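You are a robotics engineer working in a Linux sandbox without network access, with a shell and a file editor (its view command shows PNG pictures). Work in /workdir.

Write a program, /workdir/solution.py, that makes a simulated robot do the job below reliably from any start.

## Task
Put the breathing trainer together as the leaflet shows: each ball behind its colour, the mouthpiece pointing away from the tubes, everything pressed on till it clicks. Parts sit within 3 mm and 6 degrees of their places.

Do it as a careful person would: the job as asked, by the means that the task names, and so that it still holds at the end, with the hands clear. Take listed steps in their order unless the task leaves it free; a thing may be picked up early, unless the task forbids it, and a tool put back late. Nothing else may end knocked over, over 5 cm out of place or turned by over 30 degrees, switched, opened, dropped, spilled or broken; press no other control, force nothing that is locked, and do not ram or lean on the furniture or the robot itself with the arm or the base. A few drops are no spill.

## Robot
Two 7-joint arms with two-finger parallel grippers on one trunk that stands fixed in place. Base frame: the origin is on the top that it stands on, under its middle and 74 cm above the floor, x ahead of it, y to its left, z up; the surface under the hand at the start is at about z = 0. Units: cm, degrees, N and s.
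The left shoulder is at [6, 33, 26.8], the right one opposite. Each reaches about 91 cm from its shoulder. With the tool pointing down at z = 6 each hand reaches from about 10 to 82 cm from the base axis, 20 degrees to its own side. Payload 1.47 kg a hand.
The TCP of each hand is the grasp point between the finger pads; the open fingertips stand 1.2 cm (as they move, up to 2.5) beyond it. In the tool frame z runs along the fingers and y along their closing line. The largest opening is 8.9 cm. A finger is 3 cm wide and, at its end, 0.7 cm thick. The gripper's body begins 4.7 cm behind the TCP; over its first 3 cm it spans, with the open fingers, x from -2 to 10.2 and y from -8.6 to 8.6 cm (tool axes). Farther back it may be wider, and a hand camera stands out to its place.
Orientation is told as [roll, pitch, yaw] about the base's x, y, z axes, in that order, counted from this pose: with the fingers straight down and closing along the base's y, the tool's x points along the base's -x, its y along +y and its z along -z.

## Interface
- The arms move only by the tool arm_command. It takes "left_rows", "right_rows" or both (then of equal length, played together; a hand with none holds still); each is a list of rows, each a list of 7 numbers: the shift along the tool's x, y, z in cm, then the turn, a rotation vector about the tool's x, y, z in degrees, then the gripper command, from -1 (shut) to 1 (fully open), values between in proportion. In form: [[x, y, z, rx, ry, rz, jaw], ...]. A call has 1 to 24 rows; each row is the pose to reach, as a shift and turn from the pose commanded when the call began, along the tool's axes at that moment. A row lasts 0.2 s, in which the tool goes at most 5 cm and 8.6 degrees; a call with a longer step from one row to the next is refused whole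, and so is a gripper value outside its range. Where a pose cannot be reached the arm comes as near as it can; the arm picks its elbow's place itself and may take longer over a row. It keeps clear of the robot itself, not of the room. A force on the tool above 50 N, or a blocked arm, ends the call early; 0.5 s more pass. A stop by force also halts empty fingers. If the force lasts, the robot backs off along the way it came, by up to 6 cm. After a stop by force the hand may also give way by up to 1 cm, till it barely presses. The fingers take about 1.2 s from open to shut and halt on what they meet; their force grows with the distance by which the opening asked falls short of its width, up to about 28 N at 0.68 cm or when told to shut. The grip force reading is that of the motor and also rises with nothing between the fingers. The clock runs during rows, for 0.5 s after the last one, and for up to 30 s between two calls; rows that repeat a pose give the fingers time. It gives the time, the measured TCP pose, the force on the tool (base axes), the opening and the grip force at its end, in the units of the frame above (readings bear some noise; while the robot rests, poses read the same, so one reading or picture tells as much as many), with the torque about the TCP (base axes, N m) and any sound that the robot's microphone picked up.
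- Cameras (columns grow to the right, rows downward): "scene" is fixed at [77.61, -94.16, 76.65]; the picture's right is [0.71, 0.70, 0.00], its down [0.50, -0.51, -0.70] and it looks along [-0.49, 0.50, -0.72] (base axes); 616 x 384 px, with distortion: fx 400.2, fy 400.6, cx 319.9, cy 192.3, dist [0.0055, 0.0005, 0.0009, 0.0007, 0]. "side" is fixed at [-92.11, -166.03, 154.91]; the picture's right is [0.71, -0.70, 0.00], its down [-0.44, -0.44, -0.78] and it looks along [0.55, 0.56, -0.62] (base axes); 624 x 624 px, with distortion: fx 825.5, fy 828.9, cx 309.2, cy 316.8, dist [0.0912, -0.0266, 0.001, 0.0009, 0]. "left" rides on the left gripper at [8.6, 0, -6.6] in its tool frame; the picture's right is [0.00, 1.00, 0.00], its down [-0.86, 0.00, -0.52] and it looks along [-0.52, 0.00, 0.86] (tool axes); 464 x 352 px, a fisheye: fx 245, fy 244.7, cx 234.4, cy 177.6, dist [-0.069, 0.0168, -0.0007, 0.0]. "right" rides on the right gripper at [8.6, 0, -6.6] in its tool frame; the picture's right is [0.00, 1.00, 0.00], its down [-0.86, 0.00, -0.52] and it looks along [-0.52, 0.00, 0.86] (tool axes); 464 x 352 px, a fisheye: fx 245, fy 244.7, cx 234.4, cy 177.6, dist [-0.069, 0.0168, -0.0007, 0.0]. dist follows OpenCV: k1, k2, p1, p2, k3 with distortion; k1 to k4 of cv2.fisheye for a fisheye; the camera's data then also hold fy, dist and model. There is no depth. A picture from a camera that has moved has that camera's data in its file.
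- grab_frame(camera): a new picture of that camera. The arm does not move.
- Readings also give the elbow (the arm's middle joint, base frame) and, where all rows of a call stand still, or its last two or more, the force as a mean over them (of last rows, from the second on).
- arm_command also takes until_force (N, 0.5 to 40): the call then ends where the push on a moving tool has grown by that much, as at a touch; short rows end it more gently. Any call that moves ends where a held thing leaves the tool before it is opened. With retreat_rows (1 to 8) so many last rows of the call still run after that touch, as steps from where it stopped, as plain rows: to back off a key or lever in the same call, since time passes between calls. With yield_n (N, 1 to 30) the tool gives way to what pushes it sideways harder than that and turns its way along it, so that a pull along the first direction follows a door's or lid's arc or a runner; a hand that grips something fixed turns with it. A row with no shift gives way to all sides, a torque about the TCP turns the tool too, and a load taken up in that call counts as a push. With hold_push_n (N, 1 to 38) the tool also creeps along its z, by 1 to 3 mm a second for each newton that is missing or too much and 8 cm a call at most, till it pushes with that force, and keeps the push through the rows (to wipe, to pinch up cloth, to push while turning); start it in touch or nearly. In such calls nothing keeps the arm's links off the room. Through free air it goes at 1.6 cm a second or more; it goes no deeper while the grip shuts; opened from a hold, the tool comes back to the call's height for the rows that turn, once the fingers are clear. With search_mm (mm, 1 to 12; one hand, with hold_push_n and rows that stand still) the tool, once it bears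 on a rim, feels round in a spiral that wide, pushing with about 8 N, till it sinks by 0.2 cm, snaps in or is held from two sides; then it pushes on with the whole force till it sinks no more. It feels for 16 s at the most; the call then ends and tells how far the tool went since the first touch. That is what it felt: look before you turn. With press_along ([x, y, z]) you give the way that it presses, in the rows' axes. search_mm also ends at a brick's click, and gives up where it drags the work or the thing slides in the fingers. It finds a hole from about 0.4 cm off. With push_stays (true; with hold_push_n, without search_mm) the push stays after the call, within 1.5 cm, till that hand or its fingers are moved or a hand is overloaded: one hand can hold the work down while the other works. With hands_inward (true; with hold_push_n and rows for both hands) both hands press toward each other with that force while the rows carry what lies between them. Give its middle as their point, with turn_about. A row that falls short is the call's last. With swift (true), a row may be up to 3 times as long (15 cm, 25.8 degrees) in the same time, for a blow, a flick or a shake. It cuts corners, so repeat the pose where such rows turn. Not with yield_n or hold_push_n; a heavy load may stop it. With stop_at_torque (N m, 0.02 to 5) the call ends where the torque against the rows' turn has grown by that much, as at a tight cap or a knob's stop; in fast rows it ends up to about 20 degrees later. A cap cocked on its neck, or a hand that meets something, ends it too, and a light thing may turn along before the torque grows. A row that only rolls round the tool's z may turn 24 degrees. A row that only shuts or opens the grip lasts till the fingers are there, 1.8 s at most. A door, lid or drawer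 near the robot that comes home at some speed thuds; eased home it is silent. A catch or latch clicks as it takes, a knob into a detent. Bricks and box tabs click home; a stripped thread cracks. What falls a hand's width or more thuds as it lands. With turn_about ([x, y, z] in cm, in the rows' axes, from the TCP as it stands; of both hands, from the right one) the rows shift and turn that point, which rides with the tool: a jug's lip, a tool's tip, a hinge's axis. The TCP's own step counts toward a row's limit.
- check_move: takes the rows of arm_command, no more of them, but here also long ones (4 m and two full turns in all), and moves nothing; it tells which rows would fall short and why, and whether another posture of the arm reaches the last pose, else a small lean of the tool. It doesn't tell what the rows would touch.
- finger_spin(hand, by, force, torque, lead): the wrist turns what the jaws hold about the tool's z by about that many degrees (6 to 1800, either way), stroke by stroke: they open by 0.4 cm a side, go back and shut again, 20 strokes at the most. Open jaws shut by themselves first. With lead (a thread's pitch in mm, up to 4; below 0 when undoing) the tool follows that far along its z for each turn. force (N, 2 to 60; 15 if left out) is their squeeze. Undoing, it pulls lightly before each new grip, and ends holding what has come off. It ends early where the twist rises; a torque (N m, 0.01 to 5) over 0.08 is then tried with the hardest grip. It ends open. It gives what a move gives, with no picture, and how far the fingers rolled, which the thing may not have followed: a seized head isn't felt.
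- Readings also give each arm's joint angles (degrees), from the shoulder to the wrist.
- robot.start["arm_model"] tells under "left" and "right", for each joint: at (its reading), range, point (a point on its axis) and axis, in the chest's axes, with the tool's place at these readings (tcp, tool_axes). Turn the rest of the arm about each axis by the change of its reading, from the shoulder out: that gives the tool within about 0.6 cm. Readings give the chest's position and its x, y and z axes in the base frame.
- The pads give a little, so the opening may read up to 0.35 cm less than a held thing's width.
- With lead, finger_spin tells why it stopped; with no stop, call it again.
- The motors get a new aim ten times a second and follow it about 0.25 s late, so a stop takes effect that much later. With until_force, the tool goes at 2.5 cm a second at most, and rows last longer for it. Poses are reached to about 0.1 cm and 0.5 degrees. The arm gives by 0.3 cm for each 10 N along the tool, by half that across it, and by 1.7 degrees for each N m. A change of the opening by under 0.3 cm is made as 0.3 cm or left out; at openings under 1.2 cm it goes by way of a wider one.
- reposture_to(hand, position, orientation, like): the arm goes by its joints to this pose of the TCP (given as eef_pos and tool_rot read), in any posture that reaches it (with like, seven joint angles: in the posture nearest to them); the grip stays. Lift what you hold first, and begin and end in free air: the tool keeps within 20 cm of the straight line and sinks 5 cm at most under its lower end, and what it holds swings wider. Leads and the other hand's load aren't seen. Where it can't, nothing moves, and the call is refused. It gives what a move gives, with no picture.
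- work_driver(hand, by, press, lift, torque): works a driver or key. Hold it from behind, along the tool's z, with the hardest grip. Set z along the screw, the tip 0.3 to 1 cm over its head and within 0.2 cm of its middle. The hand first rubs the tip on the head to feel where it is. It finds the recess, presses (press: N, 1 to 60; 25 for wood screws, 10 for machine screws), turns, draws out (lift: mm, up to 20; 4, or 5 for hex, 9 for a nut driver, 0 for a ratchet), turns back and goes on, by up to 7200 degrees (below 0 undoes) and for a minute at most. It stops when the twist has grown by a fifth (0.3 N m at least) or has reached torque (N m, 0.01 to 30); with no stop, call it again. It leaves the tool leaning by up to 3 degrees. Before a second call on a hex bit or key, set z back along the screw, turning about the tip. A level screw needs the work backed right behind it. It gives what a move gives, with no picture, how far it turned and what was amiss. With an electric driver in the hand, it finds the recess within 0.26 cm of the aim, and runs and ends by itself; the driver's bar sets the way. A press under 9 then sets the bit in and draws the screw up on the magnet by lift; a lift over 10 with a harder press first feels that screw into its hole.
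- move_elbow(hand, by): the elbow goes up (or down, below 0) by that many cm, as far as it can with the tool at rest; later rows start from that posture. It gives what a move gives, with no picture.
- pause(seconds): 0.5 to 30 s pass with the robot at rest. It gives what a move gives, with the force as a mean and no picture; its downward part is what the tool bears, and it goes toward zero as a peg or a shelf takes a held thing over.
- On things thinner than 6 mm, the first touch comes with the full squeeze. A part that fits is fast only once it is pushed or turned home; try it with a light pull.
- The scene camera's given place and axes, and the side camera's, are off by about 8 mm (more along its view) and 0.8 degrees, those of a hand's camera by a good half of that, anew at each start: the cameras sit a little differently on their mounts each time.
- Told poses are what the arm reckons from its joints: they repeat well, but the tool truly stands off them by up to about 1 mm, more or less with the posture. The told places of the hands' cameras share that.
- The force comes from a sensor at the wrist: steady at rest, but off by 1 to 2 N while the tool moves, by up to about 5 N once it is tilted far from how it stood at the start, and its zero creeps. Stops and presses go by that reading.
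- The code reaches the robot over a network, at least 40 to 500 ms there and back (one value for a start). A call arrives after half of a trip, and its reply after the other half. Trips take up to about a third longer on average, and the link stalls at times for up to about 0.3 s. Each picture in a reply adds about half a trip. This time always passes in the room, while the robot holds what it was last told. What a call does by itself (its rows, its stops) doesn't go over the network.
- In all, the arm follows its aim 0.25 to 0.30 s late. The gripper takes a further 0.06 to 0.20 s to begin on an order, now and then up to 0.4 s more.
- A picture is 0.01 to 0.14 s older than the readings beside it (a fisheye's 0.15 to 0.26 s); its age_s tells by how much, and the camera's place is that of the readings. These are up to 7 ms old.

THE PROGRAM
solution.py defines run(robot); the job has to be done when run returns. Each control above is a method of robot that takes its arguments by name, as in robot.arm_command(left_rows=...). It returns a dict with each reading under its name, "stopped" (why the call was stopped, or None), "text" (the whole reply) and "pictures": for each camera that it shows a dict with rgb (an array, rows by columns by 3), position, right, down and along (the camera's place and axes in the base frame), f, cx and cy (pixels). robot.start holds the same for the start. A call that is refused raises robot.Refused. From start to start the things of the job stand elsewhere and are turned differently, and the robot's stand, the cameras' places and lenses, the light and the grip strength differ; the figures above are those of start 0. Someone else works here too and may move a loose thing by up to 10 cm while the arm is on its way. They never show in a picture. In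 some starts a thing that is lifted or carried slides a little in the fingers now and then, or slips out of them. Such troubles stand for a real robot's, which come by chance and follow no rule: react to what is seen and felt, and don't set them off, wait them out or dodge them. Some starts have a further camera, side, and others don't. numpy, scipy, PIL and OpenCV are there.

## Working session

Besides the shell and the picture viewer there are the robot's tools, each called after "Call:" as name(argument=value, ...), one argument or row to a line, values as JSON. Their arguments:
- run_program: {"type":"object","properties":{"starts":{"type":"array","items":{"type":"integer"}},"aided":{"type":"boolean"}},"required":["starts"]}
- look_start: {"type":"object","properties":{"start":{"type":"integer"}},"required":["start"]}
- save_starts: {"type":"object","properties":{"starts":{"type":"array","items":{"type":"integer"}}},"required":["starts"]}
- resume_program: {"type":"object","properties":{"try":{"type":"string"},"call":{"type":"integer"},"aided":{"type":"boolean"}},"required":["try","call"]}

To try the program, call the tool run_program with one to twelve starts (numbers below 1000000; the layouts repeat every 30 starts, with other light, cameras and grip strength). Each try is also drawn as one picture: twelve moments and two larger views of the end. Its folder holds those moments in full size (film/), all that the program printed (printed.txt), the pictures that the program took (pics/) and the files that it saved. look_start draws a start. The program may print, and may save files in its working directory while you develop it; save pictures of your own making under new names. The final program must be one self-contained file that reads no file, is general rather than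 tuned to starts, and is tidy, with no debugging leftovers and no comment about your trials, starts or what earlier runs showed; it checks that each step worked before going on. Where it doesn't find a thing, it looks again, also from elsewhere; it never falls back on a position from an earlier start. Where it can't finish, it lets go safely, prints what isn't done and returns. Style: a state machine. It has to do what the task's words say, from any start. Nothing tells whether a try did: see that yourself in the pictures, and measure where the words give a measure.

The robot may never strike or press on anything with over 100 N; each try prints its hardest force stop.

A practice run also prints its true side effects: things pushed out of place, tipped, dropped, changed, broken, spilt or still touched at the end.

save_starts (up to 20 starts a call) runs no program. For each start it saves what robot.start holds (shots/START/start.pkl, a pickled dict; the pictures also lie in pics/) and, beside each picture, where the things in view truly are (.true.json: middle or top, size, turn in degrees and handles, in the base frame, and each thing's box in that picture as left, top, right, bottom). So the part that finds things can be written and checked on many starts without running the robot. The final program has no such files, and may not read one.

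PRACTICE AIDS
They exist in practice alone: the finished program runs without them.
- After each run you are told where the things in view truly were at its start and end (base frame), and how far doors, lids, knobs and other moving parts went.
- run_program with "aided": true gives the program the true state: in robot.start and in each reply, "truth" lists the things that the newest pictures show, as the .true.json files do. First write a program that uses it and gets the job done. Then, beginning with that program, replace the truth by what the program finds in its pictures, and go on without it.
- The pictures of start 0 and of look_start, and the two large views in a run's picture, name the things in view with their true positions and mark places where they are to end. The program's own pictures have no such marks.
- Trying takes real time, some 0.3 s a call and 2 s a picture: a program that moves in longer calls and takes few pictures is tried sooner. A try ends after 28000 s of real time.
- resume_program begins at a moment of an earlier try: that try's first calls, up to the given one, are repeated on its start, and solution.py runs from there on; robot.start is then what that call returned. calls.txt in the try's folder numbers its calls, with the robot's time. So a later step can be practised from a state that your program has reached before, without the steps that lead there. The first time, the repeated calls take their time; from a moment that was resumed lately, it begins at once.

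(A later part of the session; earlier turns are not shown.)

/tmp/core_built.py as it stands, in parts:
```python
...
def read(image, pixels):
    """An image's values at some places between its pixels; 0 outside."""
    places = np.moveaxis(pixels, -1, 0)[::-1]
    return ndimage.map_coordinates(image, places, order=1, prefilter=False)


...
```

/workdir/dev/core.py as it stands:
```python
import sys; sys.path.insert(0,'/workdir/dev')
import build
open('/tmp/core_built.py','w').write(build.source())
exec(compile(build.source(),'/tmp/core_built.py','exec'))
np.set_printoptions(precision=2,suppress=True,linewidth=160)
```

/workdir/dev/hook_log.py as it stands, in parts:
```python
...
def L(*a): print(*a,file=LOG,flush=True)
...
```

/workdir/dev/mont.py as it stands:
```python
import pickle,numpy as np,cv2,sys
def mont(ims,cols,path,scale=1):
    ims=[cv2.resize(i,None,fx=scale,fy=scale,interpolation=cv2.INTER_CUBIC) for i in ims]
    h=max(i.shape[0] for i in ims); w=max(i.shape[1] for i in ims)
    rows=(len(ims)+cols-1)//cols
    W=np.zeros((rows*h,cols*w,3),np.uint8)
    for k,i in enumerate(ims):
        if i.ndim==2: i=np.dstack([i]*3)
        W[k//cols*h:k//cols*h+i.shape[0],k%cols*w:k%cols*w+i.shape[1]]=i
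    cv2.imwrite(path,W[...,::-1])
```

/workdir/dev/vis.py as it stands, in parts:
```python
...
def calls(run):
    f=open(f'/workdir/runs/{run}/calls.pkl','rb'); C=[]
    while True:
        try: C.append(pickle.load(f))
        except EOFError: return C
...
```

Call:
run_program(
  starts=[115,118,119,120,121,123,124,125,142,143],
  aided=true,
)

```text
start 115: the program ran to its end; ended at 566 s after 357 calls; force stops 0; side effects: none; picture: runs/027_start115/film.png
truly, at the start (base frame, cm): trainer base middle [26.0, -47.5, 6.9], turned -150.0 degrees; red ball middle [27.3, -33.8, 1.7], turned -174.0 degrees; yellow ball middle [22.8, -15.5, 1.1], turned -51.0 degrees; green ball middle [26.7, -27.8, 1.7], turned -174.0 degrees; clear tube middle [34.0, -21.0, 6.4], turned -174.0 degrees; clear tube middle [34.7, -27.0, 6.4], turned -174.0 degrees; clear tube middle [35.3, -33.0, 6.4], turned -174.0 degrees; trainer cover middle [40.4, -70.8, 0.9], turned -107.0 degrees; air filter middle [41.9, -50.6, 1.9], turned 140.0 degrees; mouthpiece middle [16.1, -68.5, 1.6], turned -62.0 degrees; red lead middle [38.4, -1.3, 0.2]; blue lead middle [38.5, -10.3, 0.2]; lead chart middle [59.1, 16.0, 8.9], turned -90.0 degrees; leaflet middle [57.9, -42.2, 13.3], turned -92.0 degrees; red plug middle [23.7, -3.6, 0.6], turned -90.0 degrees; red plug middle [23.7, 1.0, 0.6], turned -90.0 degrees
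truly, at the end (base frame, cm): trainer base middle [26.9, -51.3, 6.9], turned 1.0 degrees; red ball middle [22.0, -49.1, 2.7], turned 34.0 degrees; yellow ball middle [25.7, -48.9, 2.7], turned -53.0 degrees; green ball middle [29.7, -48.8, 2.7], turned 172.0 degrees; clear tube middle [29.6, -48.9, 7.4], turned 164.0 degrees; clear tube middle [25.8, -48.9, 7.4], turned 61.0 degrees; clear tube middle [22.0, -49.0, 7.4], turned 1.0 degrees; trainer cover middle [26.9, -48.9, 13.4], turned 0.0 degrees; air filter middle [31.8, -54.3, 3.5], turned 96.0 degrees; mouthpiece middle [31.8, -55.3, 6.0], turned 0.0 degrees; filter holder middle [27.0, -64.0, 0.5], turned -90.0 degrees; leaflet middle [57.9, -42.2, 13.3], turned -92.0 degrees; peg drainer middle [30.6, -27.4, 1.0], turned -84.0 degrees
pick: the base is not where it was
The trainer is together.

start 118: the program ran to its end; ended at 515 s after 323 calls; force stops 0; side effects: none; picture: runs/027_start118/film.png
truly, at the start (base frame, cm): trainer base middle [35.0, -37.7, 6.9], turned 113.0 degrees; red ball middle [18.1, -23.3, 1.7], turned -165.0 degrees; yellow ball middle [15.0, -11.7, 1.7], turned -165.0 degrees; green ball middle [17.8, -15.3, 1.7], turned -93.0 degrees; clear tube middle [22.7, -9.6, 6.4], turned -165.0 degrees; clear tube middle [24.3, -15.4, 6.4], turned -165.0 degrees; clear tube middle [25.8, -21.2, 6.4], turned -165.0 degrees; trainer cover middle [44.0, -64.8, 0.9], turned -173.0 degrees; air filter middle [17.7, -58.9, 1.9], turned -46.0 degrees; mouthpiece middle [22.8, -66.7, 1.6], turned -49.0 degrees; leaflet middle [56.8, -26.7, 13.3], turned -96.0 degrees; blue lead middle [38.5, -0.3, 0.2]; filter holder middle [27.0, -54.0, 0.5], turned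 -90.0 degrees; red lead middle [38.4, 8.7, 0.2]; blue plug middle [23.7, -2.6, 0.6], turned -90.0 degrees; blue plug middle [23.7, 2.0, 0.6], turned -90.0 degrees
truly, at the end (base frame, cm): trainer base middle [35.0, -37.9, 6.9], turned 114.0 degrees; red ball middle [34.8, -43.2, 2.7], turned 171.0 degrees; yellow ball middle [33.2, -39.8, 2.7], turned 119.0 degrees; green ball middle [31.8, -36.4, 2.7], turned 126.0 degrees; clear tube middle [31.8, -36.4, 7.4], turned -156.0 degrees; clear tube middle [33.3, -39.9, 7.4], turned -141.0 degrees; clear tube middle [34.8, -43.3, 7.4], turned -157.0 degrees; trainer cover middle [32.9, -38.8, 13.4], turned 114.0 degrees; air filter middle [35.8, -32.3, 3.5], turned 7.0 degrees; mouthpiece middle [36.8, -31.8, 6.0], turned 115.0 degrees; leaflet middle [56.8, -26.7, 13.3], turned -96.0 degrees; filter holder middle [27.0, -54.0, 0.5], turned -90.0 degrees; peg drainer middle [20.3, -16.4, 1.0], turned -75.0 degrees; blue lead middle [38.5, -0.3, 0.2]; blue plug middle [23.7, -2.6, 0.6], turned -90.0 degrees; blue plug middle [23.7, 2.0, 0.6], turned -90.0 degrees
The trainer is together.

start 119: the program ran to its end; ended at 722 s after 449 calls; force stops 0; side effects: none; picture: runs/027_start119/film.png
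truly, at the start (base frame, cm): trainer base middle [22.2, -46.4, 6.9], turned 85.0 degrees; red ball middle [20.0, -28.0, 1.7], turned 151.0 degrees; yellow ball middle [25.8, -17.5, 1.7], turned 151.0 degrees; green ball middle [22.9, -22.7, 1.7], turned 151.0 degrees; clear tube middle [32.8, -21.3, 6.4], turned 151.0 degrees; clear tube middle [29.9, -26.5, 6.4], turned 151.0 degrees; clear tube middle [27.1, -31.8, 6.4], turned 151.0 degrees; trainer cover middle [34.2, -54.9, 0.9], turned -86.0 degrees; air filter middle [17.0, -61.4, 1.9], turned -53.0 degrees; mouthpiece middle [35.0, -69.3, 1.2], turned -177.0 degrees; blue lead middle [38.5, -5.3, 0.2]; filter holder middle [27.0, -59.0, 0.5], turned -90.0 degrees; red lead middle [38.4, 3.7, 0.2]; lead chart middle [59.1, 21.0, 8.9], turned -90.0 degrees; blue plug middle [23.7, -3.0, 0.6], turned -90.0 degrees; red plug middle [23.7, 1.4, 0.6], turned -90.0 degrees
truly, at the end (base frame, cm): trainer base middle [22.1, -46.5, 6.9], turned 86.0 degrees; red ball middle [19.4, -51.2, 2.7], turned -148.0 degrees; yellow ball middle [19.7, -47.3, 2.7], turned 76.0 degrees; green ball middle [19.9, -43.5, 2.7], turned 30.0 degrees; clear tube middle [19.9, -43.6, 7.4], turned 41.0 degrees; clear tube middle [19.6, -47.4, 7.4], turned 41.0 degrees; clear tube middle [19.4, -51.2, 7.4], turned 71.0 degrees; trainer cover middle [19.7, -46.3, 13.4], turned 86.0 degrees; air filter middle [25.5, -41.9, 3.5], turned -13.0 degrees; mouthpiece middle [26.5, -42.0, 6.0], turned 85.0 degrees; filter holder middle [27.0, -59.0, 0.5], turned -90.0 degrees; leaflet middle [50.5, -48.2, 13.3], turned -86.0 degrees; peg drainer middle [26.4, -24.7, 1.0], turned -118.0 degrees; blue plug middle [23.7, -7.6, 0.6], turned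 -90.0 degrees
pick: the part slipped out of the fingers
The trainer is together.

start 120: the program ran to its end; ended at 814 s after 438 calls; force stops 0; side effects: none; picture: runs/027_start120/film.png
truly, at the start (base frame, cm): trainer base middle [25.7, -48.5, 6.9], turned -41.0 degrees; red ball middle [23.8, -30.8, 1.7], turned 169.0 degrees; yellow ball middle [26.1, -19.0, 1.7], turned 169.0 degrees; green ball middle [26.1, -26.5, 1.7], turned -137.0 degrees; clear tube middle [34.0, -20.6, 6.4], turned 169.0 degrees; clear tube middle [32.8, -26.4, 6.4], turned 169.0 degrees; clear tube middle [31.6, -32.3, 6.4], turned 169.0 degrees; trainer cover middle [45.5, -78.9, 0.9], turned 68.0 degrees; air filter middle [19.5, -65.4, 1.9], turned -168.0 degrees; mouthpiece middle [24.2, -75.7, 1.2], turned -62.0 degrees; red lead middle [38.4, -1.3, 0.2]; blue lead middle [38.4, -10.3, 0.2]; lead chart middle [59.1, 16.0, 8.9], turned -90.0 degrees; red plug middle [23.7, -3.6, 0.6], turned -90.0 degrees; red plug middle [23.7, 1.0, 0.6], turned -90.0 degrees; blue plug middle [23.7, -8.0, 0.6], turned -90.0 degrees
truly, at the end (base frame, cm): trainer base middle [26.1, -48.7, 6.9], turned -41.0 degrees; red ball middle [23.9, -43.6, 2.7], turned 14.0 degrees; yellow ball middle [26.8, -46.1, 2.7], turned -167.0 degrees; green ball middle [29.6, -48.6, 2.7], turned 161.0 degrees; clear tube middle [29.7, -48.6, 7.4], turned 123.0 degrees; clear tube middle [26.8, -46.1, 7.4], turned 90.0 degrees; clear tube middle [23.9, -43.6, 7.4], turned -86.0 degrees; trainer cover middle [27.6, -46.8, 13.4], turned -41.0 degrees; air filter middle [27.7, -54.1, 3.5], turned 45.0 degrees; mouthpiece middle [27.0, -54.8, 6.0], turned -43.0 degrees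; filter holder middle [27.0, -64.0, 0.5], turned -90.0 degrees; leaflet middle [55.4, -45.8, 13.3], turned -99.0 degrees; peg drainer middle [28.8, -25.7, 1.0], turned -101.0 degrees; blue plug middle [23.7, -12.6, 0.6], turned -90.0 degrees
pick: the part slipped out of the fingers
The trainer is together.

start 121: the program ran to its end; ended at 565 s after 361 calls; force stops 0; side effects: none; picture: runs/027_start121/film.png
truly, at the start (base frame, cm): trainer base middle [15.2, -50.3, 6.9], turned -56.0 degrees; red ball middle [26.8, -30.6, 1.7], turned 151.0 degrees; yellow ball middle [32.6, -20.1, 1.7], turned 151.0 degrees; green ball middle [29.7, -25.4, 1.7], turned 151.0 degrees; clear tube middle [39.6, -24.0, 6.4], turned 151.0 degrees; clear tube middle [36.7, -29.3, 6.4], turned 151.0 degrees; clear tube middle [33.8, -34.5, 6.4], turned 151.0 degrees; trainer cover middle [33.4, -53.0, 0.9], turned 72.0 degrees; air filter middle [19.8, -63.8, 1.9], turned 168.0 degrees; mouthpiece middle [33.2, -72.8, 1.6], turned -99.0 degrees; red lead middle [38.4, -1.3, 0.2]; blue lead middle [38.5, -10.3, 0.2]; lead chart middle [59.1, 16.0, 8.9], turned -90.0 degrees; red plug middle [23.7, -3.6, 0.6], turned -90.0 degrees; red plug middle [23.7, 1.0, 0.6], turned -90.0 degrees; filter holder middle [27.0, -64.0, 0.5], turned -90.0 degrees
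truly, at the end (base frame, cm): trainer base middle [15.4, -50.5, 6.9], turned -57.0 degrees; red ball middle [14.7, -45.2, 2.7], turned 91.0 degrees; yellow ball middle [16.8, -48.3, 2.7], turned 95.0 degrees; green ball middle [18.8, -51.5, 2.7], turned 98.0 degrees; clear tube middle [18.9, -51.4, 7.4], turned 168.0 degrees; clear tube middle [16.8, -48.3, 7.4], turned 78.0 degrees; clear tube middle [14.7, -45.1, 7.4], turned 79.0 degrees; trainer cover middle [17.4, -49.2, 13.4], turned -56.0 degrees; air filter middle [15.5, -56.2, 3.5], turned 96.0 degrees; mouthpiece middle [14.6, -56.7, 6.0], turned -57.0 degrees; filter holder middle [27.0, -64.0, 0.5], turned -90.0 degrees; peg drainer middle [33.2, -27.3, 1.0], turned -119.0 degrees
The trainer is together.

start 123: the program ran to its end; ended at 525 s after 355 calls; force stops 0; side effects: none; picture: runs/027_start123/film.png
truly, at the start (base frame, cm): trainer base middle [22.2, -49.2, 6.9], turned -36.0 degrees; red ball middle [28.9, -31.8, 1.7], turned 176.0 degrees; yellow ball middle [29.7, -19.8, 1.7], turned 176.0 degrees; green ball middle [30.5, -27.9, 1.7], turned 69.0 degrees; clear tube middle [37.7, -20.4, 6.4], turned 176.0 degrees; clear tube middle [37.3, -26.4, 6.4], turned 176.0 degrees; clear tube middle [36.9, -32.3, 6.4], turned 176.0 degrees; trainer cover middle [39.6, -76.0, 0.9], turned -180.0 degrees; air filter middle [38.7, -47.1, 1.9], turned -98.0 degrees; mouthpiece middle [20.6, -76.2, 1.6], turned -82.0 degrees; leaflet middle [56.5, -45.4, 13.3], turned -96.0 degrees; blue lead middle [38.5, -10.3, 0.2]; red lead middle [38.4, -1.3, 0.2]; peg drainer middle [33.3, -26.1, 1.0], turned -94.0 degrees; blue plug middle [23.7, -8.0, 0.6], turned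 -90.0 degrees; red plug middle [23.7, -3.6, 0.6], turned -90.0 degrees
truly, at the end (base frame, cm): trainer base middle [22.4, -48.7, 6.9], turned -37.0 degrees; red ball middle [19.9, -43.9, 2.7], turned -140.0 degrees; yellow ball middle [22.8, -46.1, 2.7], turned -102.0 degrees; green ball middle [26.0, -48.4, 2.7], turned 39.0 degrees; clear tube middle [26.0, -48.3, 7.4], turned 143.0 degrees; clear tube middle [22.9, -46.1, 7.4], turned 83.0 degrees; clear tube middle [19.9, -43.8, 7.4], turned 159.0 degrees; trainer cover middle [23.8, -46.7, 13.4], turned -36.0 degrees; air filter middle [24.4, -53.9, 3.5], turned 78.0 degrees; mouthpiece middle [23.8, -54.8, 6.0], turned -35.0 degrees; filter holder middle [27.0, -64.0, 0.5], turned -90.0 degrees; peg drainer middle [33.3, -26.1, 1.0], turned -94.0 degrees; leaflet middle [56.5, -45.4, 13.3], turned -96.0 degrees; blue plug middle [23.7, -12.6, 0.6], turned -90.0 degrees
pick: the cover is not where it was
The trainer is together.

start 124: the program ran to its end; ended at 722 s after 387 calls; force stops 0; side effects: none; picture: runs/027_start124/film.png
truly, at the start (base frame, cm): trainer base middle [22.8, -51.1, 6.9], turned 17.0 degrees; red ball middle [17.1, -30.8, 1.7], turned -180.0 degrees; yellow ball middle [15.2, -17.6, 1.7], turned -167.0 degrees; green ball middle [17.1, -24.8, 1.7], turned -180.0 degrees; clear tube middle [25.0, -18.8, 6.4], turned -180.0 degrees; clear tube middle [25.1, -24.8, 6.4], turned -180.0 degrees; clear tube middle [25.1, -30.8, 6.4], turned -180.0 degrees; trainer cover middle [43.9, -75.1, 0.9], turned 154.0 degrees; air filter middle [36.9, -61.6, 1.9], turned 159.0 degrees; mouthpiece middle [14.1, -71.0, 1.6], turned -95.0 degrees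; blue lead middle [38.4, -10.3, 0.2]; red lead middle [38.4, -1.3, 0.2]; blue plug middle [23.7, -8.0, 0.6], turned -90.0 degrees; red plug middle [23.7, -3.6, 0.6], turned -90.0 degrees; blue plug middle [23.7, -12.6, 0.6], turned -90.0 degrees; red plug middle [23.7, 1.0, 0.6], turned -90.0 degrees
truly, at the end (base frame, cm): trainer base middle [22.7, -51.1, 6.9], turned 17.0 degrees; red ball middle [17.3, -50.2, 2.7], turned -97.0 degrees; yellow ball middle [20.9, -49.1, 2.7], turned -21.0 degrees; green ball middle [24.5, -48.0, 2.7], turned 147.0 degrees; clear tube middle [24.6, -48.0, 7.4], turned -88.0 degrees; clear tube middle [20.9, -49.1, 7.5], turned 155.0 degrees; clear tube middle [17.3, -50.2, 7.5], turned 154.0 degrees; trainer cover middle [22.0, -48.8, 13.6], turned 17.0 degrees; air filter middle [36.9, -61.6, 1.9], turned 159.0 degrees; mouthpiece middle [14.1, -71.0, 1.6], turned -95.0 degrees; filter holder middle [27.0, -64.0, 0.5], turned -90.0 degrees; peg drainer middle [20.9, -24.6, 1.0], turned -90.0 degrees; leaflet middle [57.9, -42.8, 13.3], turned -88.0 degrees; blue plug middle [23.7, -12.6, 0.6], turned -90.0 degrees; blue plug middle [23.7, -8.0, 0.6], turned -90.0 degrees
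push_home: the cover did not click home
push_home: the cover did not click home
push_home: the cover did not click home
push_home: the cover did not click home
push_home: the cover did not click home
push_home: the cover did not click home
push_home: the cover did not click home
push_home: the cover did not click home
push_home: the cover did not click home
push_home: the cover did not click home
push_home: the cover did not click home
push_home: the cover did not click home
push_home: the cover did not click home
push_home: the cover did not click home
push_home: the cover did not click home
Not done: cover, filter, mouthpiece

start 125: the program ran to its end; ended at 657 s after 449 calls; force stops 0; side effects: none; picture: runs/027_start125/film.png
truly, at the start (base frame, cm): trainer base middle [16.9, -15.5, 6.9], turned 76.0 degrees; red ball middle [11.2, 2.4, 1.7], turned 175.0 degrees; yellow ball middle [12.2, 14.4, 1.7], turned 175.0 degrees; green ball middle [11.7, 8.4, 1.7], turned 175.0 degrees; clear tube middle [20.2, 13.7, 6.4], turned 175.0 degrees; clear tube middle [19.7, 7.7, 6.4], turned 175.0 degrees; clear tube middle [19.1, 1.7, 6.4], turned 175.0 degrees; trainer cover middle [38.4, -10.9, 0.9], turned 78.0 degrees; air filter middle [28.9, -28.1, 1.9], turned -111.0 degrees; mouthpiece middle [11.9, -41.1, 1.2], turned 112.0 degrees; leaflet middle [54.6, -15.5, 13.3], turned -91.0 degrees; blue lead middle [33.5, 24.7, 0.2]; peg drainer middle [15.7, 8.1, 1.0], turned -95.0 degrees; filter holder middle [22.0, -29.0, 0.5], turned -90.0 degrees; blue plug middle [18.7, 22.4, 0.6], turned -90.0 degrees; blue plug middle [18.7, 27.0, 0.6], turned -90.0 degrees
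truly, at the end (base frame, cm): trainer base middle [17.0, -15.7, 6.9], turned 76.0 degrees; red ball middle [13.6, -19.8, 2.7], turned -126.0 degrees; yellow ball middle [14.5, -16.1, 2.7], turned 1.0 degrees; green ball middle [15.4, -12.5, 2.7], turned -145.0 degrees; clear tube middle [15.4, -12.5, 7.4], turned -118.0 degrees; clear tube middle [14.4, -16.2, 7.4], turned -44.0 degrees; clear tube middle [13.5, -19.8, 7.4], turned 31.0 degrees; trainer cover middle [14.7, -15.1, 13.4], turned 76.0 degrees; air filter middle [21.1, -11.7, 3.5], turned -155.0 degrees; mouthpiece middle [11.9, -41.1, 1.2], turned 112.0 degrees
verify: the mouthpiece is not where it was
verify: the mouthpiece is not where it was
pick: there is no clear way for the arm
pick: there is no clear way for the arm
pick: there is no clear way for the arm
pick: there is no clear way for the arm
pick: there is no clear way for the arm
pick: there is no clear way for the arm
pick: there is no clear way for the arm
pick: there is no clear way for the arm
pick: there is no clear way for the arm
pick: there is no clear way for the arm
pick: there is no clear way for the arm
pick: there is no clear way for the arm
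pick: there is no clear way for the arm
Not done: mouthpiece

start 142: the program ran to its end; ended at 596 s after 386 calls; force stops 0; side effects: none; picture: runs/027_start142/film.png
truly, at the start (base frame, cm): trainer base middle [31.6, -23.4, 6.9], turned -99.0 degrees; red ball middle [10.2, -8.6, 1.7], turned 169.0 degrees; yellow ball middle [8.3, 3.9, 1.7], turned -67.0 degrees; green ball middle [10.9, -1.2, 1.7], turned -174.0 degrees; clear tube middle [18.2, 5.6, 6.4], turned -174.0 degrees; clear tube middle [18.8, -0.3, 6.4], turned -174.0 degrees; clear tube middle [19.5, -6.3, 6.4], turned -174.0 degrees; trainer cover middle [35.1, -43.0, 0.9], turned 102.0 degrees; air filter middle [18.5, -15.5, 1.9], turned 174.0 degrees; mouthpiece middle [19.0, -49.6, 1.2], turned -156.0 degrees; leaflet middle [52.1, -32.4, 13.3], turned -90.0 degrees; blue lead middle [33.5, 14.7, 0.2]; red lead middle [33.4, 23.7, 0.2]; peg drainer middle [14.9, -0.7, 1.0], turned -84.0 degrees; filter holder middle [22.0, -39.0, 0.5], turned -90.0 degrees; blue plug middle [18.7, 12.4, 0.6], turned -90.0 degrees
truly, at the end (base frame, cm): trainer base middle [27.2, -24.0, 6.9], turned 60.0 degrees; red ball middle [22.5, -27.1, 2.7], turned 153.0 degrees; yellow ball middle [24.5, -23.8, 2.7], turned 38.0 degrees; green ball middle [26.5, -20.5, 2.7], turned -97.0 degrees; clear tube middle [26.5, -20.4, 7.4], turned -76.0 degrees; clear tube middle [24.5, -23.7, 7.4], turned -76.0 degrees; clear tube middle [22.6, -27.0, 7.4], turned 156.0 degrees; trainer cover middle [25.1, -22.8, 13.4], turned 59.0 degrees; air filter middle [32.2, -21.4, 3.5], turned 75.0 degrees; mouthpiece middle [33.1, -21.9, 6.0], turned 59.0 degrees; leaflet middle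 [52.1, -32.4, 13.3], turned -90.0 degrees; filter holder middle [22.0, -39.0, 0.5], turned -90.0 degrees; peg drainer middle [14.4, -0.3, 1.0], turned -84.0 degrees; blue plug middle [18.7, 12.4, 0.6], turned -90.0 degrees; blue lead middle [33.5, 14.7, 0.2]
The trainer is together.

start 143: the program ran to its end; ended at 1229 s after 806 calls; force stops 0; side effects: none; picture: runs/027_start143/film.png
truly, at the start (base frame, cm): trainer base middle [38.6, -41.1, 6.9], turned 100.0 degrees; red ball middle [18.7, -39.6, 1.7], turned -171.0 degrees; yellow ball middle [16.8, -27.8, 1.7], turned -171.0 degrees; green ball middle [17.7, -33.7, 1.7], turned -171.0 degrees; clear tube middle [24.7, -26.5, 6.4], turned -171.0 degrees; clear tube middle [25.6, -32.5, 6.4], turned -171.0 degrees; clear tube middle [26.6, -38.4, 6.4], turned -171.0 degrees; trainer cover middle [15.4, -76.7, 0.9], turned -174.0 degrees; air filter middle [15.9, -51.6, 1.9], turned -81.0 degrees; mouthpiece middle [34.6, -55.3, 1.2], turned 11.0 degrees; blue lead middle [38.5, -5.3, 0.2]; filter holder middle [27.0, -59.0, 0.5], turned -90.0 degrees; red lead middle [38.4, 3.7, 0.2]; blue plug middle [23.7, -7.6, 0.6], turned -90.0 degrees; blue plug middle [23.7, -3.0, 0.6], turned -90.0 degrees; red plug middle [23.7, 1.4, 0.6], turned -90.0 degrees
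truly, at the end (base frame, cm): trainer base middle [38.9, -36.1, 6.9], turned -90.0 degrees; red ball middle [41.2, -31.1, 2.7], turned 130.0 degrees; yellow ball middle [41.2, -35.0, 2.7], turned 38.0 degrees; green ball middle [41.3, -38.8, 2.7], turned 101.0 degrees; clear tube middle [41.4, -38.8, 7.4], turned 75.0 degrees; clear tube middle [41.3, -35.0, 7.4], turned 114.0 degrees; clear tube middle [41.3, -31.2, 7.4], turned 11.0 degrees; trainer cover middle [41.3, -36.1, 13.4], turned -90.0 degrees; air filter middle [36.0, -40.9, 3.5], turned -139.0 degrees; mouthpiece middle [37.5, -33.9, 3.1], turned -26.0 degrees; peg drainer middle [21.6, -33.2, 1.0], turned -81.0 degrees; leaflet middle [58.8, -47.5, 13.3], turned -87.0 degrees; filter holder middle [27.0, -59.0, 0.5], turned -90.0 degrees; blue plug middle [23.7, -7.6, 0.6], turned -90.0 degrees; blue lead middle [38.5, -5.3, 0.2]; blue plug middle [23.7, -3.0, 0.6], turned -90.0 degrees
feel: the tube did not find its seat
align: the base is not where it was
align: the base is not where it was
align: the base is not where it was
align: the base is not where it was
align: the base is not where it was
align: the base is not where it was
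align: the base is not where it was
align: the base is not where it was
align: the base is not where it was
align: the base is not where it was
align: the base is not where it was
align: the base is not where it was
Not done: mouthpiece
```

```bash
cd /workdir && python3 dev/sum.py 027 500; grep -n "plan ('cover'" -A48 runs/027_start124/log.txt | cut -c1-170
```

```text
027_start115 F | bas> V | bas> !!base is not where it was@54 F | bas> | tub t0.14 P-0.01* | tub t0.10 P0.03* | tub t0.14 P0.00* | red | yel | gre | cov t0.15 P0.03* | fil t0.15 P0.03* | mou t0.60 P0.07* END
027_start118 F | tub t0.10 P-0.04* | tub t0.12 P-0.01* | tub t0.12 P-0.02* | red | yel | gre | cov t0.14 P0.04* F | fil t0.17 P0.03* | mou t0.57 P0.02* END
027_start119 F | tub t0.11 P0.00* | tub t0.09 P-0.02* | tub t0.57 t0.11 P-0.01* | red | yel | gre SLID | cov SLID t0.12 P0.02* F | fil t0.16 P0.06* V | mou> | mou> | mou F | mou t0.54 SLID P0.06* END
027_start120 F | tub t0.54 t0.65 t0.67 t0.08 P-0.04* | tub SLID t0.10 P0.01* | tub t0.54 t0.12 P-0.03* | red SLID | yel | gre | cov F | cov t0.19 P0.07* F | fil t0.18 P0.08* V | mou> | mou t0.87 t0.87 t0.72 SLID t0.66 P0.11* END
027_start121 F | tub t0.14 P0.01* | tub t0.18 P0.07* | tub t0.12 P0.04* | red | yel | gre | cov t0.63 f0.04* F V | fil t0.19 P0.08* | mou t0.54 P0.06* END
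027_start123 F | tub t0.10 P-0.04* | tub t0.12 P-0.01* | tub t0.11 P0.02* | red | yel | gre | cov !!cover is not where it was@234 F | cov t0.50 f0.00* F | fil SLID t0.97 t0.20 P0.08* | mou t0.60 P0.08* END
027_start124 F | tub t0.10 P0.01* | tub t0.08 P-0.02* | tub t0.55 t0.11 P0.01* | red SLID | yel | gre | cov t0.59 f0.14 P0.10 P0.12 P0.09 P16.91 !!cover did not click home@274 P16.90 !!cover did not click home@282 P16.88 !!cover did not click home@290 P16.89 !!cover did not click home@298 P16.91 !!cover did not click home@306 P16.88 !!cover did not click home@314 P16.90 !!cover did not click home@322 P16.91 !!cover did not click home@330 P16.90 !!cover did not click home@338 P16.91 !!cover did not click home
027_start125 F | tub t0.71 t0.69 t0.13 P-0.05* | tub t0.57 t0.11 P-0.02* | tub t0.15 P-0.01* | red | yel | gre SLID | cov SLID t0.14 P0.02* | fil t0.15 P0.05* V !!mouthpiece is not where it was@300 F V !!mouthpiece is not where it was@306 F | mou !!NoWay there is no clear way for the ar@352 | mou !!NoWay there is no clear way for the ar@360 | mou !!NoWay there is no clear way for the ar@368 | mou !!NoWay there is no clear way for the ar@376 | mou !!NoWay there is no clear way for the ar@384 | mou !!NoWay the
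027_start142 F | bas> V | bas> | tub t0.11 P-0.03* | tub t0.12 P-0.03* | tub t0.06 P-0.09* | red | yel | gre | cov t0.13 P0.05* | fil t0.13 P0.06* V | mou> | mou t0.59 P0.09* END
027_start143 F | bas> V | bas> | tub t0.13 P-0.02* | tub SLID t0.48 t0.49 t0.46 t0.46 t0.44 t0.45 t0.45 t0.44 t0.47 t0.47 t0.46 t0.43 t0.43 t0.42 !!tube did not find its seat@215 t0.46 t0.46 t0.45 t0.47 t0.44 t0.45 t0.43 t-0.09 P-0.16* | tub t0.12 P-0.01* | red | yel SLID | gre SLID | cov t0.14 P0.03* F | fil t0.19 P0.04* V | mou> SLID SLID | mou !!base is not where it was@518 F !!base is not where it was@539 F !!base is not where it was@560 F SLID !!base is not where it was@581 F | mou !!base is not where i
135:   plan ('cover', True, 'lean 0>0 cost 0.7', '[43.96 -75.04 0.00]', '[22.24 -48.58 12.50]')
136-PICK call 229 t None cpu 35
137-   track cover True 1.00/136 err [0.06 0.08 0.00] dyaw 0.4 tilt 0.0/0
138-   track cover True 1.00/143 0.99/279 0.99/279 err [0.08 0.05 0.00] dyaw 0.5 tilt 0.0/0
139-   closed 4.0 28.2 [0.6, -0.1, 0.1]
140-   hold0 1.00/115 1.00 bias [-0.17 0.00 -0.02 0.03 0.06 -0.09] err [0.27 -0.11 -0.00] dyaw 0.4 tilt 0.1/0
141-CARRY call 242 t 421.9 cpu 35
142-   hold same 1.00 err [0.24 -0.08 0.02] dyaw 0.4 tilt 0.1/0 n 244
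143-ALIGN call 245 t 427.5 cpu 35
144-   hold same 0.91 err [0.07 0.04 -0.02] dyaw -0.3 tilt 0.1/0 n 247
145-   track base True 1.00/72 1.00/72 err [0.12 0.04 -0.05] dyaw -0.4
146-   hold same 0.94 err [0.11 -0.04 -0.02] dyaw -0.4 tilt 0.3/0 n 250
147-   track base True 0.99/69 0.99/141 0.99/141 err [0.11 0.03 -0.05] dyaw -0.4
148-FEEL call 250 t None cpu 35
149-   bear 0 short [0.09 -0.07 0.59] cop [1.80 0.46] F [-1.5, 0.3, 7.8]  n 254
150-   feel 26 short [-0.54 -0.15 0.14] went ['[-0.56, -0.08, -0.44]'] ['heard: pop, pop']  t 456.5 n 255
151-PRESS_ON call 255 t 456.5 cpu 35
152-   sink True [0.29 19.90] short [-0.51 -0.19 0.10] F [0.1, 1.6, 2.4] [] n 256
153-SQUARE_UP call 256 t 459.8 cpu 35
154-   hold (1, 0.72) 0.96/78 saw [-0.01 -0.00 -0.06 0.00 -0.73 0.00]  gap 4.0 err [0.05 -0.04 0.08] dyaw 0.4 tilt 1.2/0 n 258
155-   track base True 0.98/71 0.98/71 err [0.13 0.08 -0.05] dyaw 0.0
156-   off_seat [-0.23 -0.06 0.10 0.70 1.10 -0.55]
157-PRESS_ON call 258 t None cpu 36
158-   sink True [0.25 27.20] short [-0.13 -0.13 0.12] F [-0.3, 1.7, 2.1] [] n 259
159-SQUARE_UP call 259 t 465.6 cpu 36
160-   hold (1, 0.69) 0.97/78 saw [-0.00 -0.00 -0.06 0.00 -0.71 0.00]  gap 4.0 err [0.08 -0.06 0.06] dyaw -0.6 tilt 1.2/0 n 261
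161-   track base True 0.94/71 0.94/71 err [0.07 0.06 -0.05] dyaw -0.2
162-   off_seat [-0.20 -0.07 0.12 0.70 1.00 -0.34]
163-PRESS_ON call 261 t None cpu 36
164-   sink True [0.27 32.40] short [-0.19 -0.14 0.09] F [1.2, 1.3, 1.3] [] n 262
165-SQUARE_UP call 262 t 472.1 cpu 36
166-   hold (1, 0.65) 0.97/78 saw [-0.00 -0.00 -0.08 0.00 -0.69 0.00]  gap 4.0 err [0.06 0.01 0.10] dyaw 0.2 tilt 1.1/0 n 264
167-   track base True 0.98/71 0.98/71 err [0.06 0.03 -0.05] dyaw -0.5
168-   off_seat [-0.27 -0.08 0.11 0.80 0.80 -0.40]
169-PRESS_ON call 264 t None cpu 36
170-CHECK call 266 t 476.9 cpu 36
171-   track base True 0.83/176 0.83/176 err [0.07 0.09 -0.05] dyaw 0.0
172-   inseat cover True 1.00/130 [-0.05 -0.03 0.09 -1.76 -0.00 -0.50] err [0.12 0.06 -0.11] dyaw 0.5 tilt 1.8/0
173-PUSH_HOME call 269 t None cpu 36
174-   sink True [1.65 36.00] short [21.97 -48.69 16.91] F [0.6, 1.1, 2.7] [] n 273
175-   !! Trouble the cover did not click home | call 274 tool [21.82 -48.57 18.26] gap 0.0 None [0.2, 0.1, -0.2]
176-RECOVER call 274 t 494.3 cpu 36
177-CHOOSE call 274 t 494.3 cpu 36
178-CHECK call 274 t 494.3 cpu 36
179-   track base True 0.83/177 0.83/177 err [0.05 0.05 -0.05] dyaw 0.2
180-   inseat cover True 1.00/130 [-0.02 0.02 0.07 -1.36 -0.03 -0.33] err [0.11 0.08 -0.13] dyaw -0.2 tilt 1.4/0
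181-PUSH_HOME call 277 t None cpu 37
182-   sink True [1.65 36.00] short [22.04 -48.69 16.90] F [-0.4, 0.8, 3.1] [] n 281
183-   !! Trouble the cover did not click home | call 282 tool [21.91 -48.65 18.29] gap 0.0 None [0.8, 0.4, -0.2]
```

```bash
cd /workdir && python3 - <<'E'
import glob,re
for d in sorted(glob.glob('runs/0[12]*')):
    try: L=open(d+'/log.txt').read().split('\n')
    except: continue
    if d<'runs/016': continue
    cur=None
    for i,l in enumerate(L):
        m=re.match(r"   plan \('([a-z ]+)', (\w+)",l)
        if m: cur=m[1]
        if cur=='cover' and l.startswith('FEEL'):
            h=[x for x in L[i-4:i] if x.startswith('   hold')][-1]; b=[x for x in L[i-4:i] if 'track base' in x][-1]
            g=lambda s:(re.search(r'err (\[.*?\]) dyaw (\S+)',s) or [0,'',''])
            nxt=[x.strip()[:75] for x in L[i+1:i+5] if re.match('   (bear|feel|sink)',x)][:2]
            print(d[5:].replace('start',''),'H',g(h)[1],g(h)[2],'B',g(b)[1][:-6],g(b)[2],'|',re.sub(r'F \[.*','',nxt[0])[7:] if nxt else '','|',nxt[1][:75] if len(nxt)>1 and nxt[1].startswith('feel') else '')
E
```

```text
024_66 H [-0.04 -0.04 0.00] -0.2 B [-0.05 0.01  -0.3 | short [0.12 -0.10 0.16] cop [-0.44 0.10]  | 
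024_67 H [0.11 0.15 -0.03] 0.5 B [0.05 -0.07  0.3 | short [-0.04 0.06 0.13] cop [0.54 0.64]  | 
024_68 H [0.07 -0.03 -0.08] 0.1 B [0.01 0.08  0.1 | short [0.04 -0.09 0.21] cop [-0.37 0.10]  | 
024_69 H [0.32 0.15 0.00] -0.2 B [0.17 -0.04  -0.2 | short [-0.03 0.03 0.18] cop [1.49 1.22]  | 
024_70 H [-0.07 -0.23 0.09] -0.6 B [0.10 0.19  0.4 | short [0.06 0.01 0.52] cop [1.98 0.13]  | feel 26 short [-0.21 -0.10 0.02] went ['[-0.26, -0.11, -0.49]'] ['heard: sn
024_86 H [-0.01 -0.08 -0.02] -0.3 B [-0.02 0.03  0.4 | short [0.12 0.01 0.16] cop [-0.81 0.03]  | 
024_87 H [-0.20 0.04 0.14] 0.1 B [0.04 0.05  0.2 | short [0.12 -0.05 0.55] cop [0.50 -0.06]  | feel 26 short [-0.09 0.22 -0.02] went ['[-0.19, 0.25, -0.56]'] ['heard: sna
024_92 H [-0.06 -0.00 0.02] 0.1 B [-0.11 0.07  -0.1 | short [0.09 0.03 0.16] cop [-0.43 -0.82]  | 
025_101 H [0.06 0.10 -0.03] 0.3 B [0.21 -0.10  -0.1 | short [0.06 -0.00 0.62] cop [0.91 0.90]  | feel 26 short [-0.26 0.07 0.05] went ['[-0.3, 0.04, -0.58]'] ['heard: pop, 
025_102 H [0.11 0.16 0.05] 0.1 B [0.03 -0.04  0.2 | short [0.07 0.01 0.15] cop [3.14 2.04]  | 
025_103 H [0.32 0.09 0.02] 0.3 B [0.08 -0.11  -0.6 | short [0.02 -0.04 0.13] cop [0.11 -3.02]  | 
025_104 H [-0.12 -0.11 0.03] 0.5 B [0.01 0.05  -0.6 | short [0.01 0.01 0.16] cop [-0.07 -1.23]  | 
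025_105 H [-0.23 0.06 0.00] 0.2 B [-0.04 0.01  -0.6 | short [0.04 0.01 0.17] cop [1.42 -1.11]  | 
025_106 H [-0.12 -0.14 -0.07] 0.4 B [-0.06 -0.01  0.1 | short [0.10 -0.02 0.15] cop [-1.37 1.90]  | 
025_107 H [-0.08 -0.08 -0.07] 0.2 B [-0.06 -0.01  0.1 | short [0.03 0.02 0.14] cop [-1.85 -2.44]  | 
025_108 H [0.11 -0.04 -0.10] 0.5 B [-0.01 -0.02  0.1 | short [-0.01 0.06 0.19] cop [-1.50 -1.97]  | 
025_110 H [-0.07 0.14 -0.03] 0.0 B [0.07 -0.13  0.3 | short [0.10 -0.11 0.46] cop [-2.13 -4.35]  | feel 26 short [0.04 0.07 0.02] went ['[-0.08, 0.12, -0.42]'] ['heard: snap'
026_111 H [-0.19 -0.03 0.05] -0.4 B [-0.06 0.03  -0.3 | short [0.07 -0.07 0.14] cop [-2.28 -0.37]  | 
026_112 H [-0.19 0.07 -0.02] -0.4 B [-0.11 0.02  -1.4 | short [-0.02 0.01 0.15] cop [-2.31 0.39]  | 
026_113 H [-0.06 0.04 -0.01] 0.2 B [-0.02 -0.07  -0.2 | short [0.01 0.01 0.15] cop [0.64 0.46]  | 
026_114 H [0.15 -0.21 -0.03] -0.5 B [0.11 0.09  0.1 | short [0.00 -0.03 0.16] cop [0.52 -3.30]  | 
027_115 H [0.03 0.14 -0.03] -0.2 B [0.07 -0.07  0.8 | short [0.07 -0.02 0.15] cop [-1.12 2.62]  | 
027_118 H [-0.20 0.04 0.05] 0.4 B [-0.11 -0.03  -0.5 | short [0.08 0.02 0.14] cop [-0.61 -1.14]  | 
027_119 H [0.13 0.18 0.06] -0.1 B [0.03 -0.02  -0.2 | short [-0.02 0.06 0.12] cop [-2.82 3.98]  | 
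027_120 H [0.21 -0.01 0.03] 0.0 B [0.21 -0.06  -0.6 | short [-0.04 0.06 0.19] cop [1.46 0.33]  | 
027_121 H [0.03 0.15 -0.00] -0.4 B [0.10 -0.02  -0.1 | short [0.09 -0.08 0.63] cop [0.47 -0.04]  | feel 26 short [-0.11 0.20 0.04] went ['[-0.18, 0.21, -0.61]'] ['heard: snap
027_123 H [-0.09 -0.20 0.08] 0.5 B [0.10 0.13  0.1 | short [0.03 -0.04 0.50] cop [0.32 -0.47]  | feel 26 short [-0.16 0.06 0.00] went ['[-0.24, 0.06, -0.48]'] ['heard: snap
027_124 H [0.11 -0.04 -0.02] -0.4 B [0.11 0.03  -0.4 | short [0.09 -0.07 0.59] cop [1.80 0.46]  | feel 26 short [-0.54 -0.15 0.14] went ['[-0.56, -0.08, -0.44]'] ['heard: po
027_125 H [0.06 0.03 0.00] 0.1 B [0.12 -0.02  -0.6 | short [-0.02 0.06 0.14] cop [2.87 -0.71]  | 
027_142 H [-0.13 -0.04 0.04] -0.2 B [-0.02 -0.00  -0.3 | short [0.06 0.02 0.13] cop [1.94 -0.32]  | 
027_143 H [-0.06 -0.09 -0.00] -0.1 B [-0.05 0.07  -0.2 | short [0.02 -0.02 0.14] cop [-2.26 1.81]  | 
```

```bash
cd /workdir && grep -h -o "heard: [a-z, ]*" runs/0[12]*/log.txt | sort | uniq -c; python3 - <<'E'
import sys; sys.path.insert(0,'dev')
from vis import *
C=calls('027_start124')
for n in (254,255,256,259):
    print(n,C[n][0],{k:v for k,v in C[n][1].items() if 'rows' not in k}); print('   ',' | '.join(l for l in C[n][2]['text'].split('\n') if not l.startswith('left') and 'chest' not in l and 'joint' not in l and 'elbow' not in l)[:700])
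for n in (250,258,261,264,269):
    print(n,[(t['name'][-5:],np.round(t['centre'],2).tolist(),t['tilt']) for t in C[n][2]['truth'] if 'tube' in t['name'] or 'trainer' in t['name']])
E
```

```text
      2 heard: pop
      1 heard: pop, pop
      1 heard: pop, pop, pop, snap
      1 heard: pop, pop, snap, pop
      5 heard: pop, snap
    233 heard: snap
254 arm_command {}
    t: 439.4 | right_eef_pos: [22.28, -48.65, 15.81] | right_tool_rot: [0.1, -0.3, 16.7] | right_ft_force: [-1.5, 0.3, 7.8] | right_torque: [-0.02, -0.02, -0.01] | right_finger_gap: 4.0 | right_finger_force: 28.2
255 arm_command {'hold_push_n': 26, 'search_mm': 6, 'press_along': [0.005235963831419579, -0.0017453044413689102, 0.9999847691815925]}
    t: 456.5 | right_eef_pos: [21.72, -48.75, 15.36] | right_tool_rot: [0.9, 1.1, 16.2] | right_ft_force: [3.8, -1.2, 6.1] | right_mean force: [-0.32, 1.97, 9.2] | right_torque: [-0.18, -0.19, -0.03] | right_finger_gap: 4.0 | right_finger_force: 27.7 | the right tool went since the first touch: [-0.56, -0.08, -0.44] | heard: pop, pop
256 arm_command {'until_force': np.float64(19.9)}
    t: 459.8 | right_eef_pos: [21.75, -48.78, 15.32] | right_tool_rot: [0.7, 1.0, 16.5] | right_ft_force: [0.1, 1.6, 2.4] | right_torque: [-0.12, 0.06, 0.03] | right_finger_gap: 4.0 | right_finger_force: 27.6 | stopped in row 13 (right hand): the force on the tool changed by as much as was asked; the commanded pose now lies on the row's line, as far along as the tool got
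259 arm_command {'until_force': np.float64(27.2)}
    t: 465.6 | right_eef_pos: [21.83, -48.79, 15.34] | right_tool_rot: [0.8, 1.0, 16.5] | right_ft_force: [-0.3, 1.7, 2.1] | right_torque: [-0.05, 0.06, 0.04] | right_finger_gap: 4.0 | right_finger_force: 28.1 | stopped in row 16 (right hand): the force on the tool changed by as much as was asked; the commanded pose now lies on the row's line, as far along as the tool got
250 [(' base', [22.8, -50.9, 6.9], 0), (' tube', [24.7, -47.9, 7.4], 0), (' tube', [21.1, -49.0, 7.4], 0), (' tube', [17.4, -50.0, 7.4], 0), ('cover', [22.3, -48.5, 15.4], 0)]
258 [(' base', [22.5, -51.0, 6.9], 0), (' tube', [24.4, -47.9, 7.4], 0), (' tube', [20.8, -49.0, 7.5], 0), (' tube', [17.2, -50.1, 7.5], 0), ('cover', [21.8, -48.7, 13.6], 0)]
261 [(' base', [22.6, -51.0, 6.9], 0), (' tube', [24.5, -47.9, 7.4], 0), (' tube', [20.8, -49.0, 7.5], 0), (' tube', [17.2, -50.1, 7.5], 0), ('cover', [21.9, -48.7, 13.6], 0)]
264 [(' base', [22.6, -51.0, 6.9], 0), (' tube', [24.5, -48.0, 7.4], 0), (' tube', [20.8, -49.1, 7.5], 0), (' tube', [17.2, -50.1, 7.5], 0), ('cover', [21.8, -48.8, 13.6], 0)]
269 [(' base', [22.6, -51.0, 6.9], 0), (' tube', [24.4, -47.9, 7.4], 0), (' tube', [20.8, -49.0, 7.5], 0), (' tube', [17.2, -50.1, 7.5], 0), ('cover', [21.8, -48.7, 13.6], 0)]
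```

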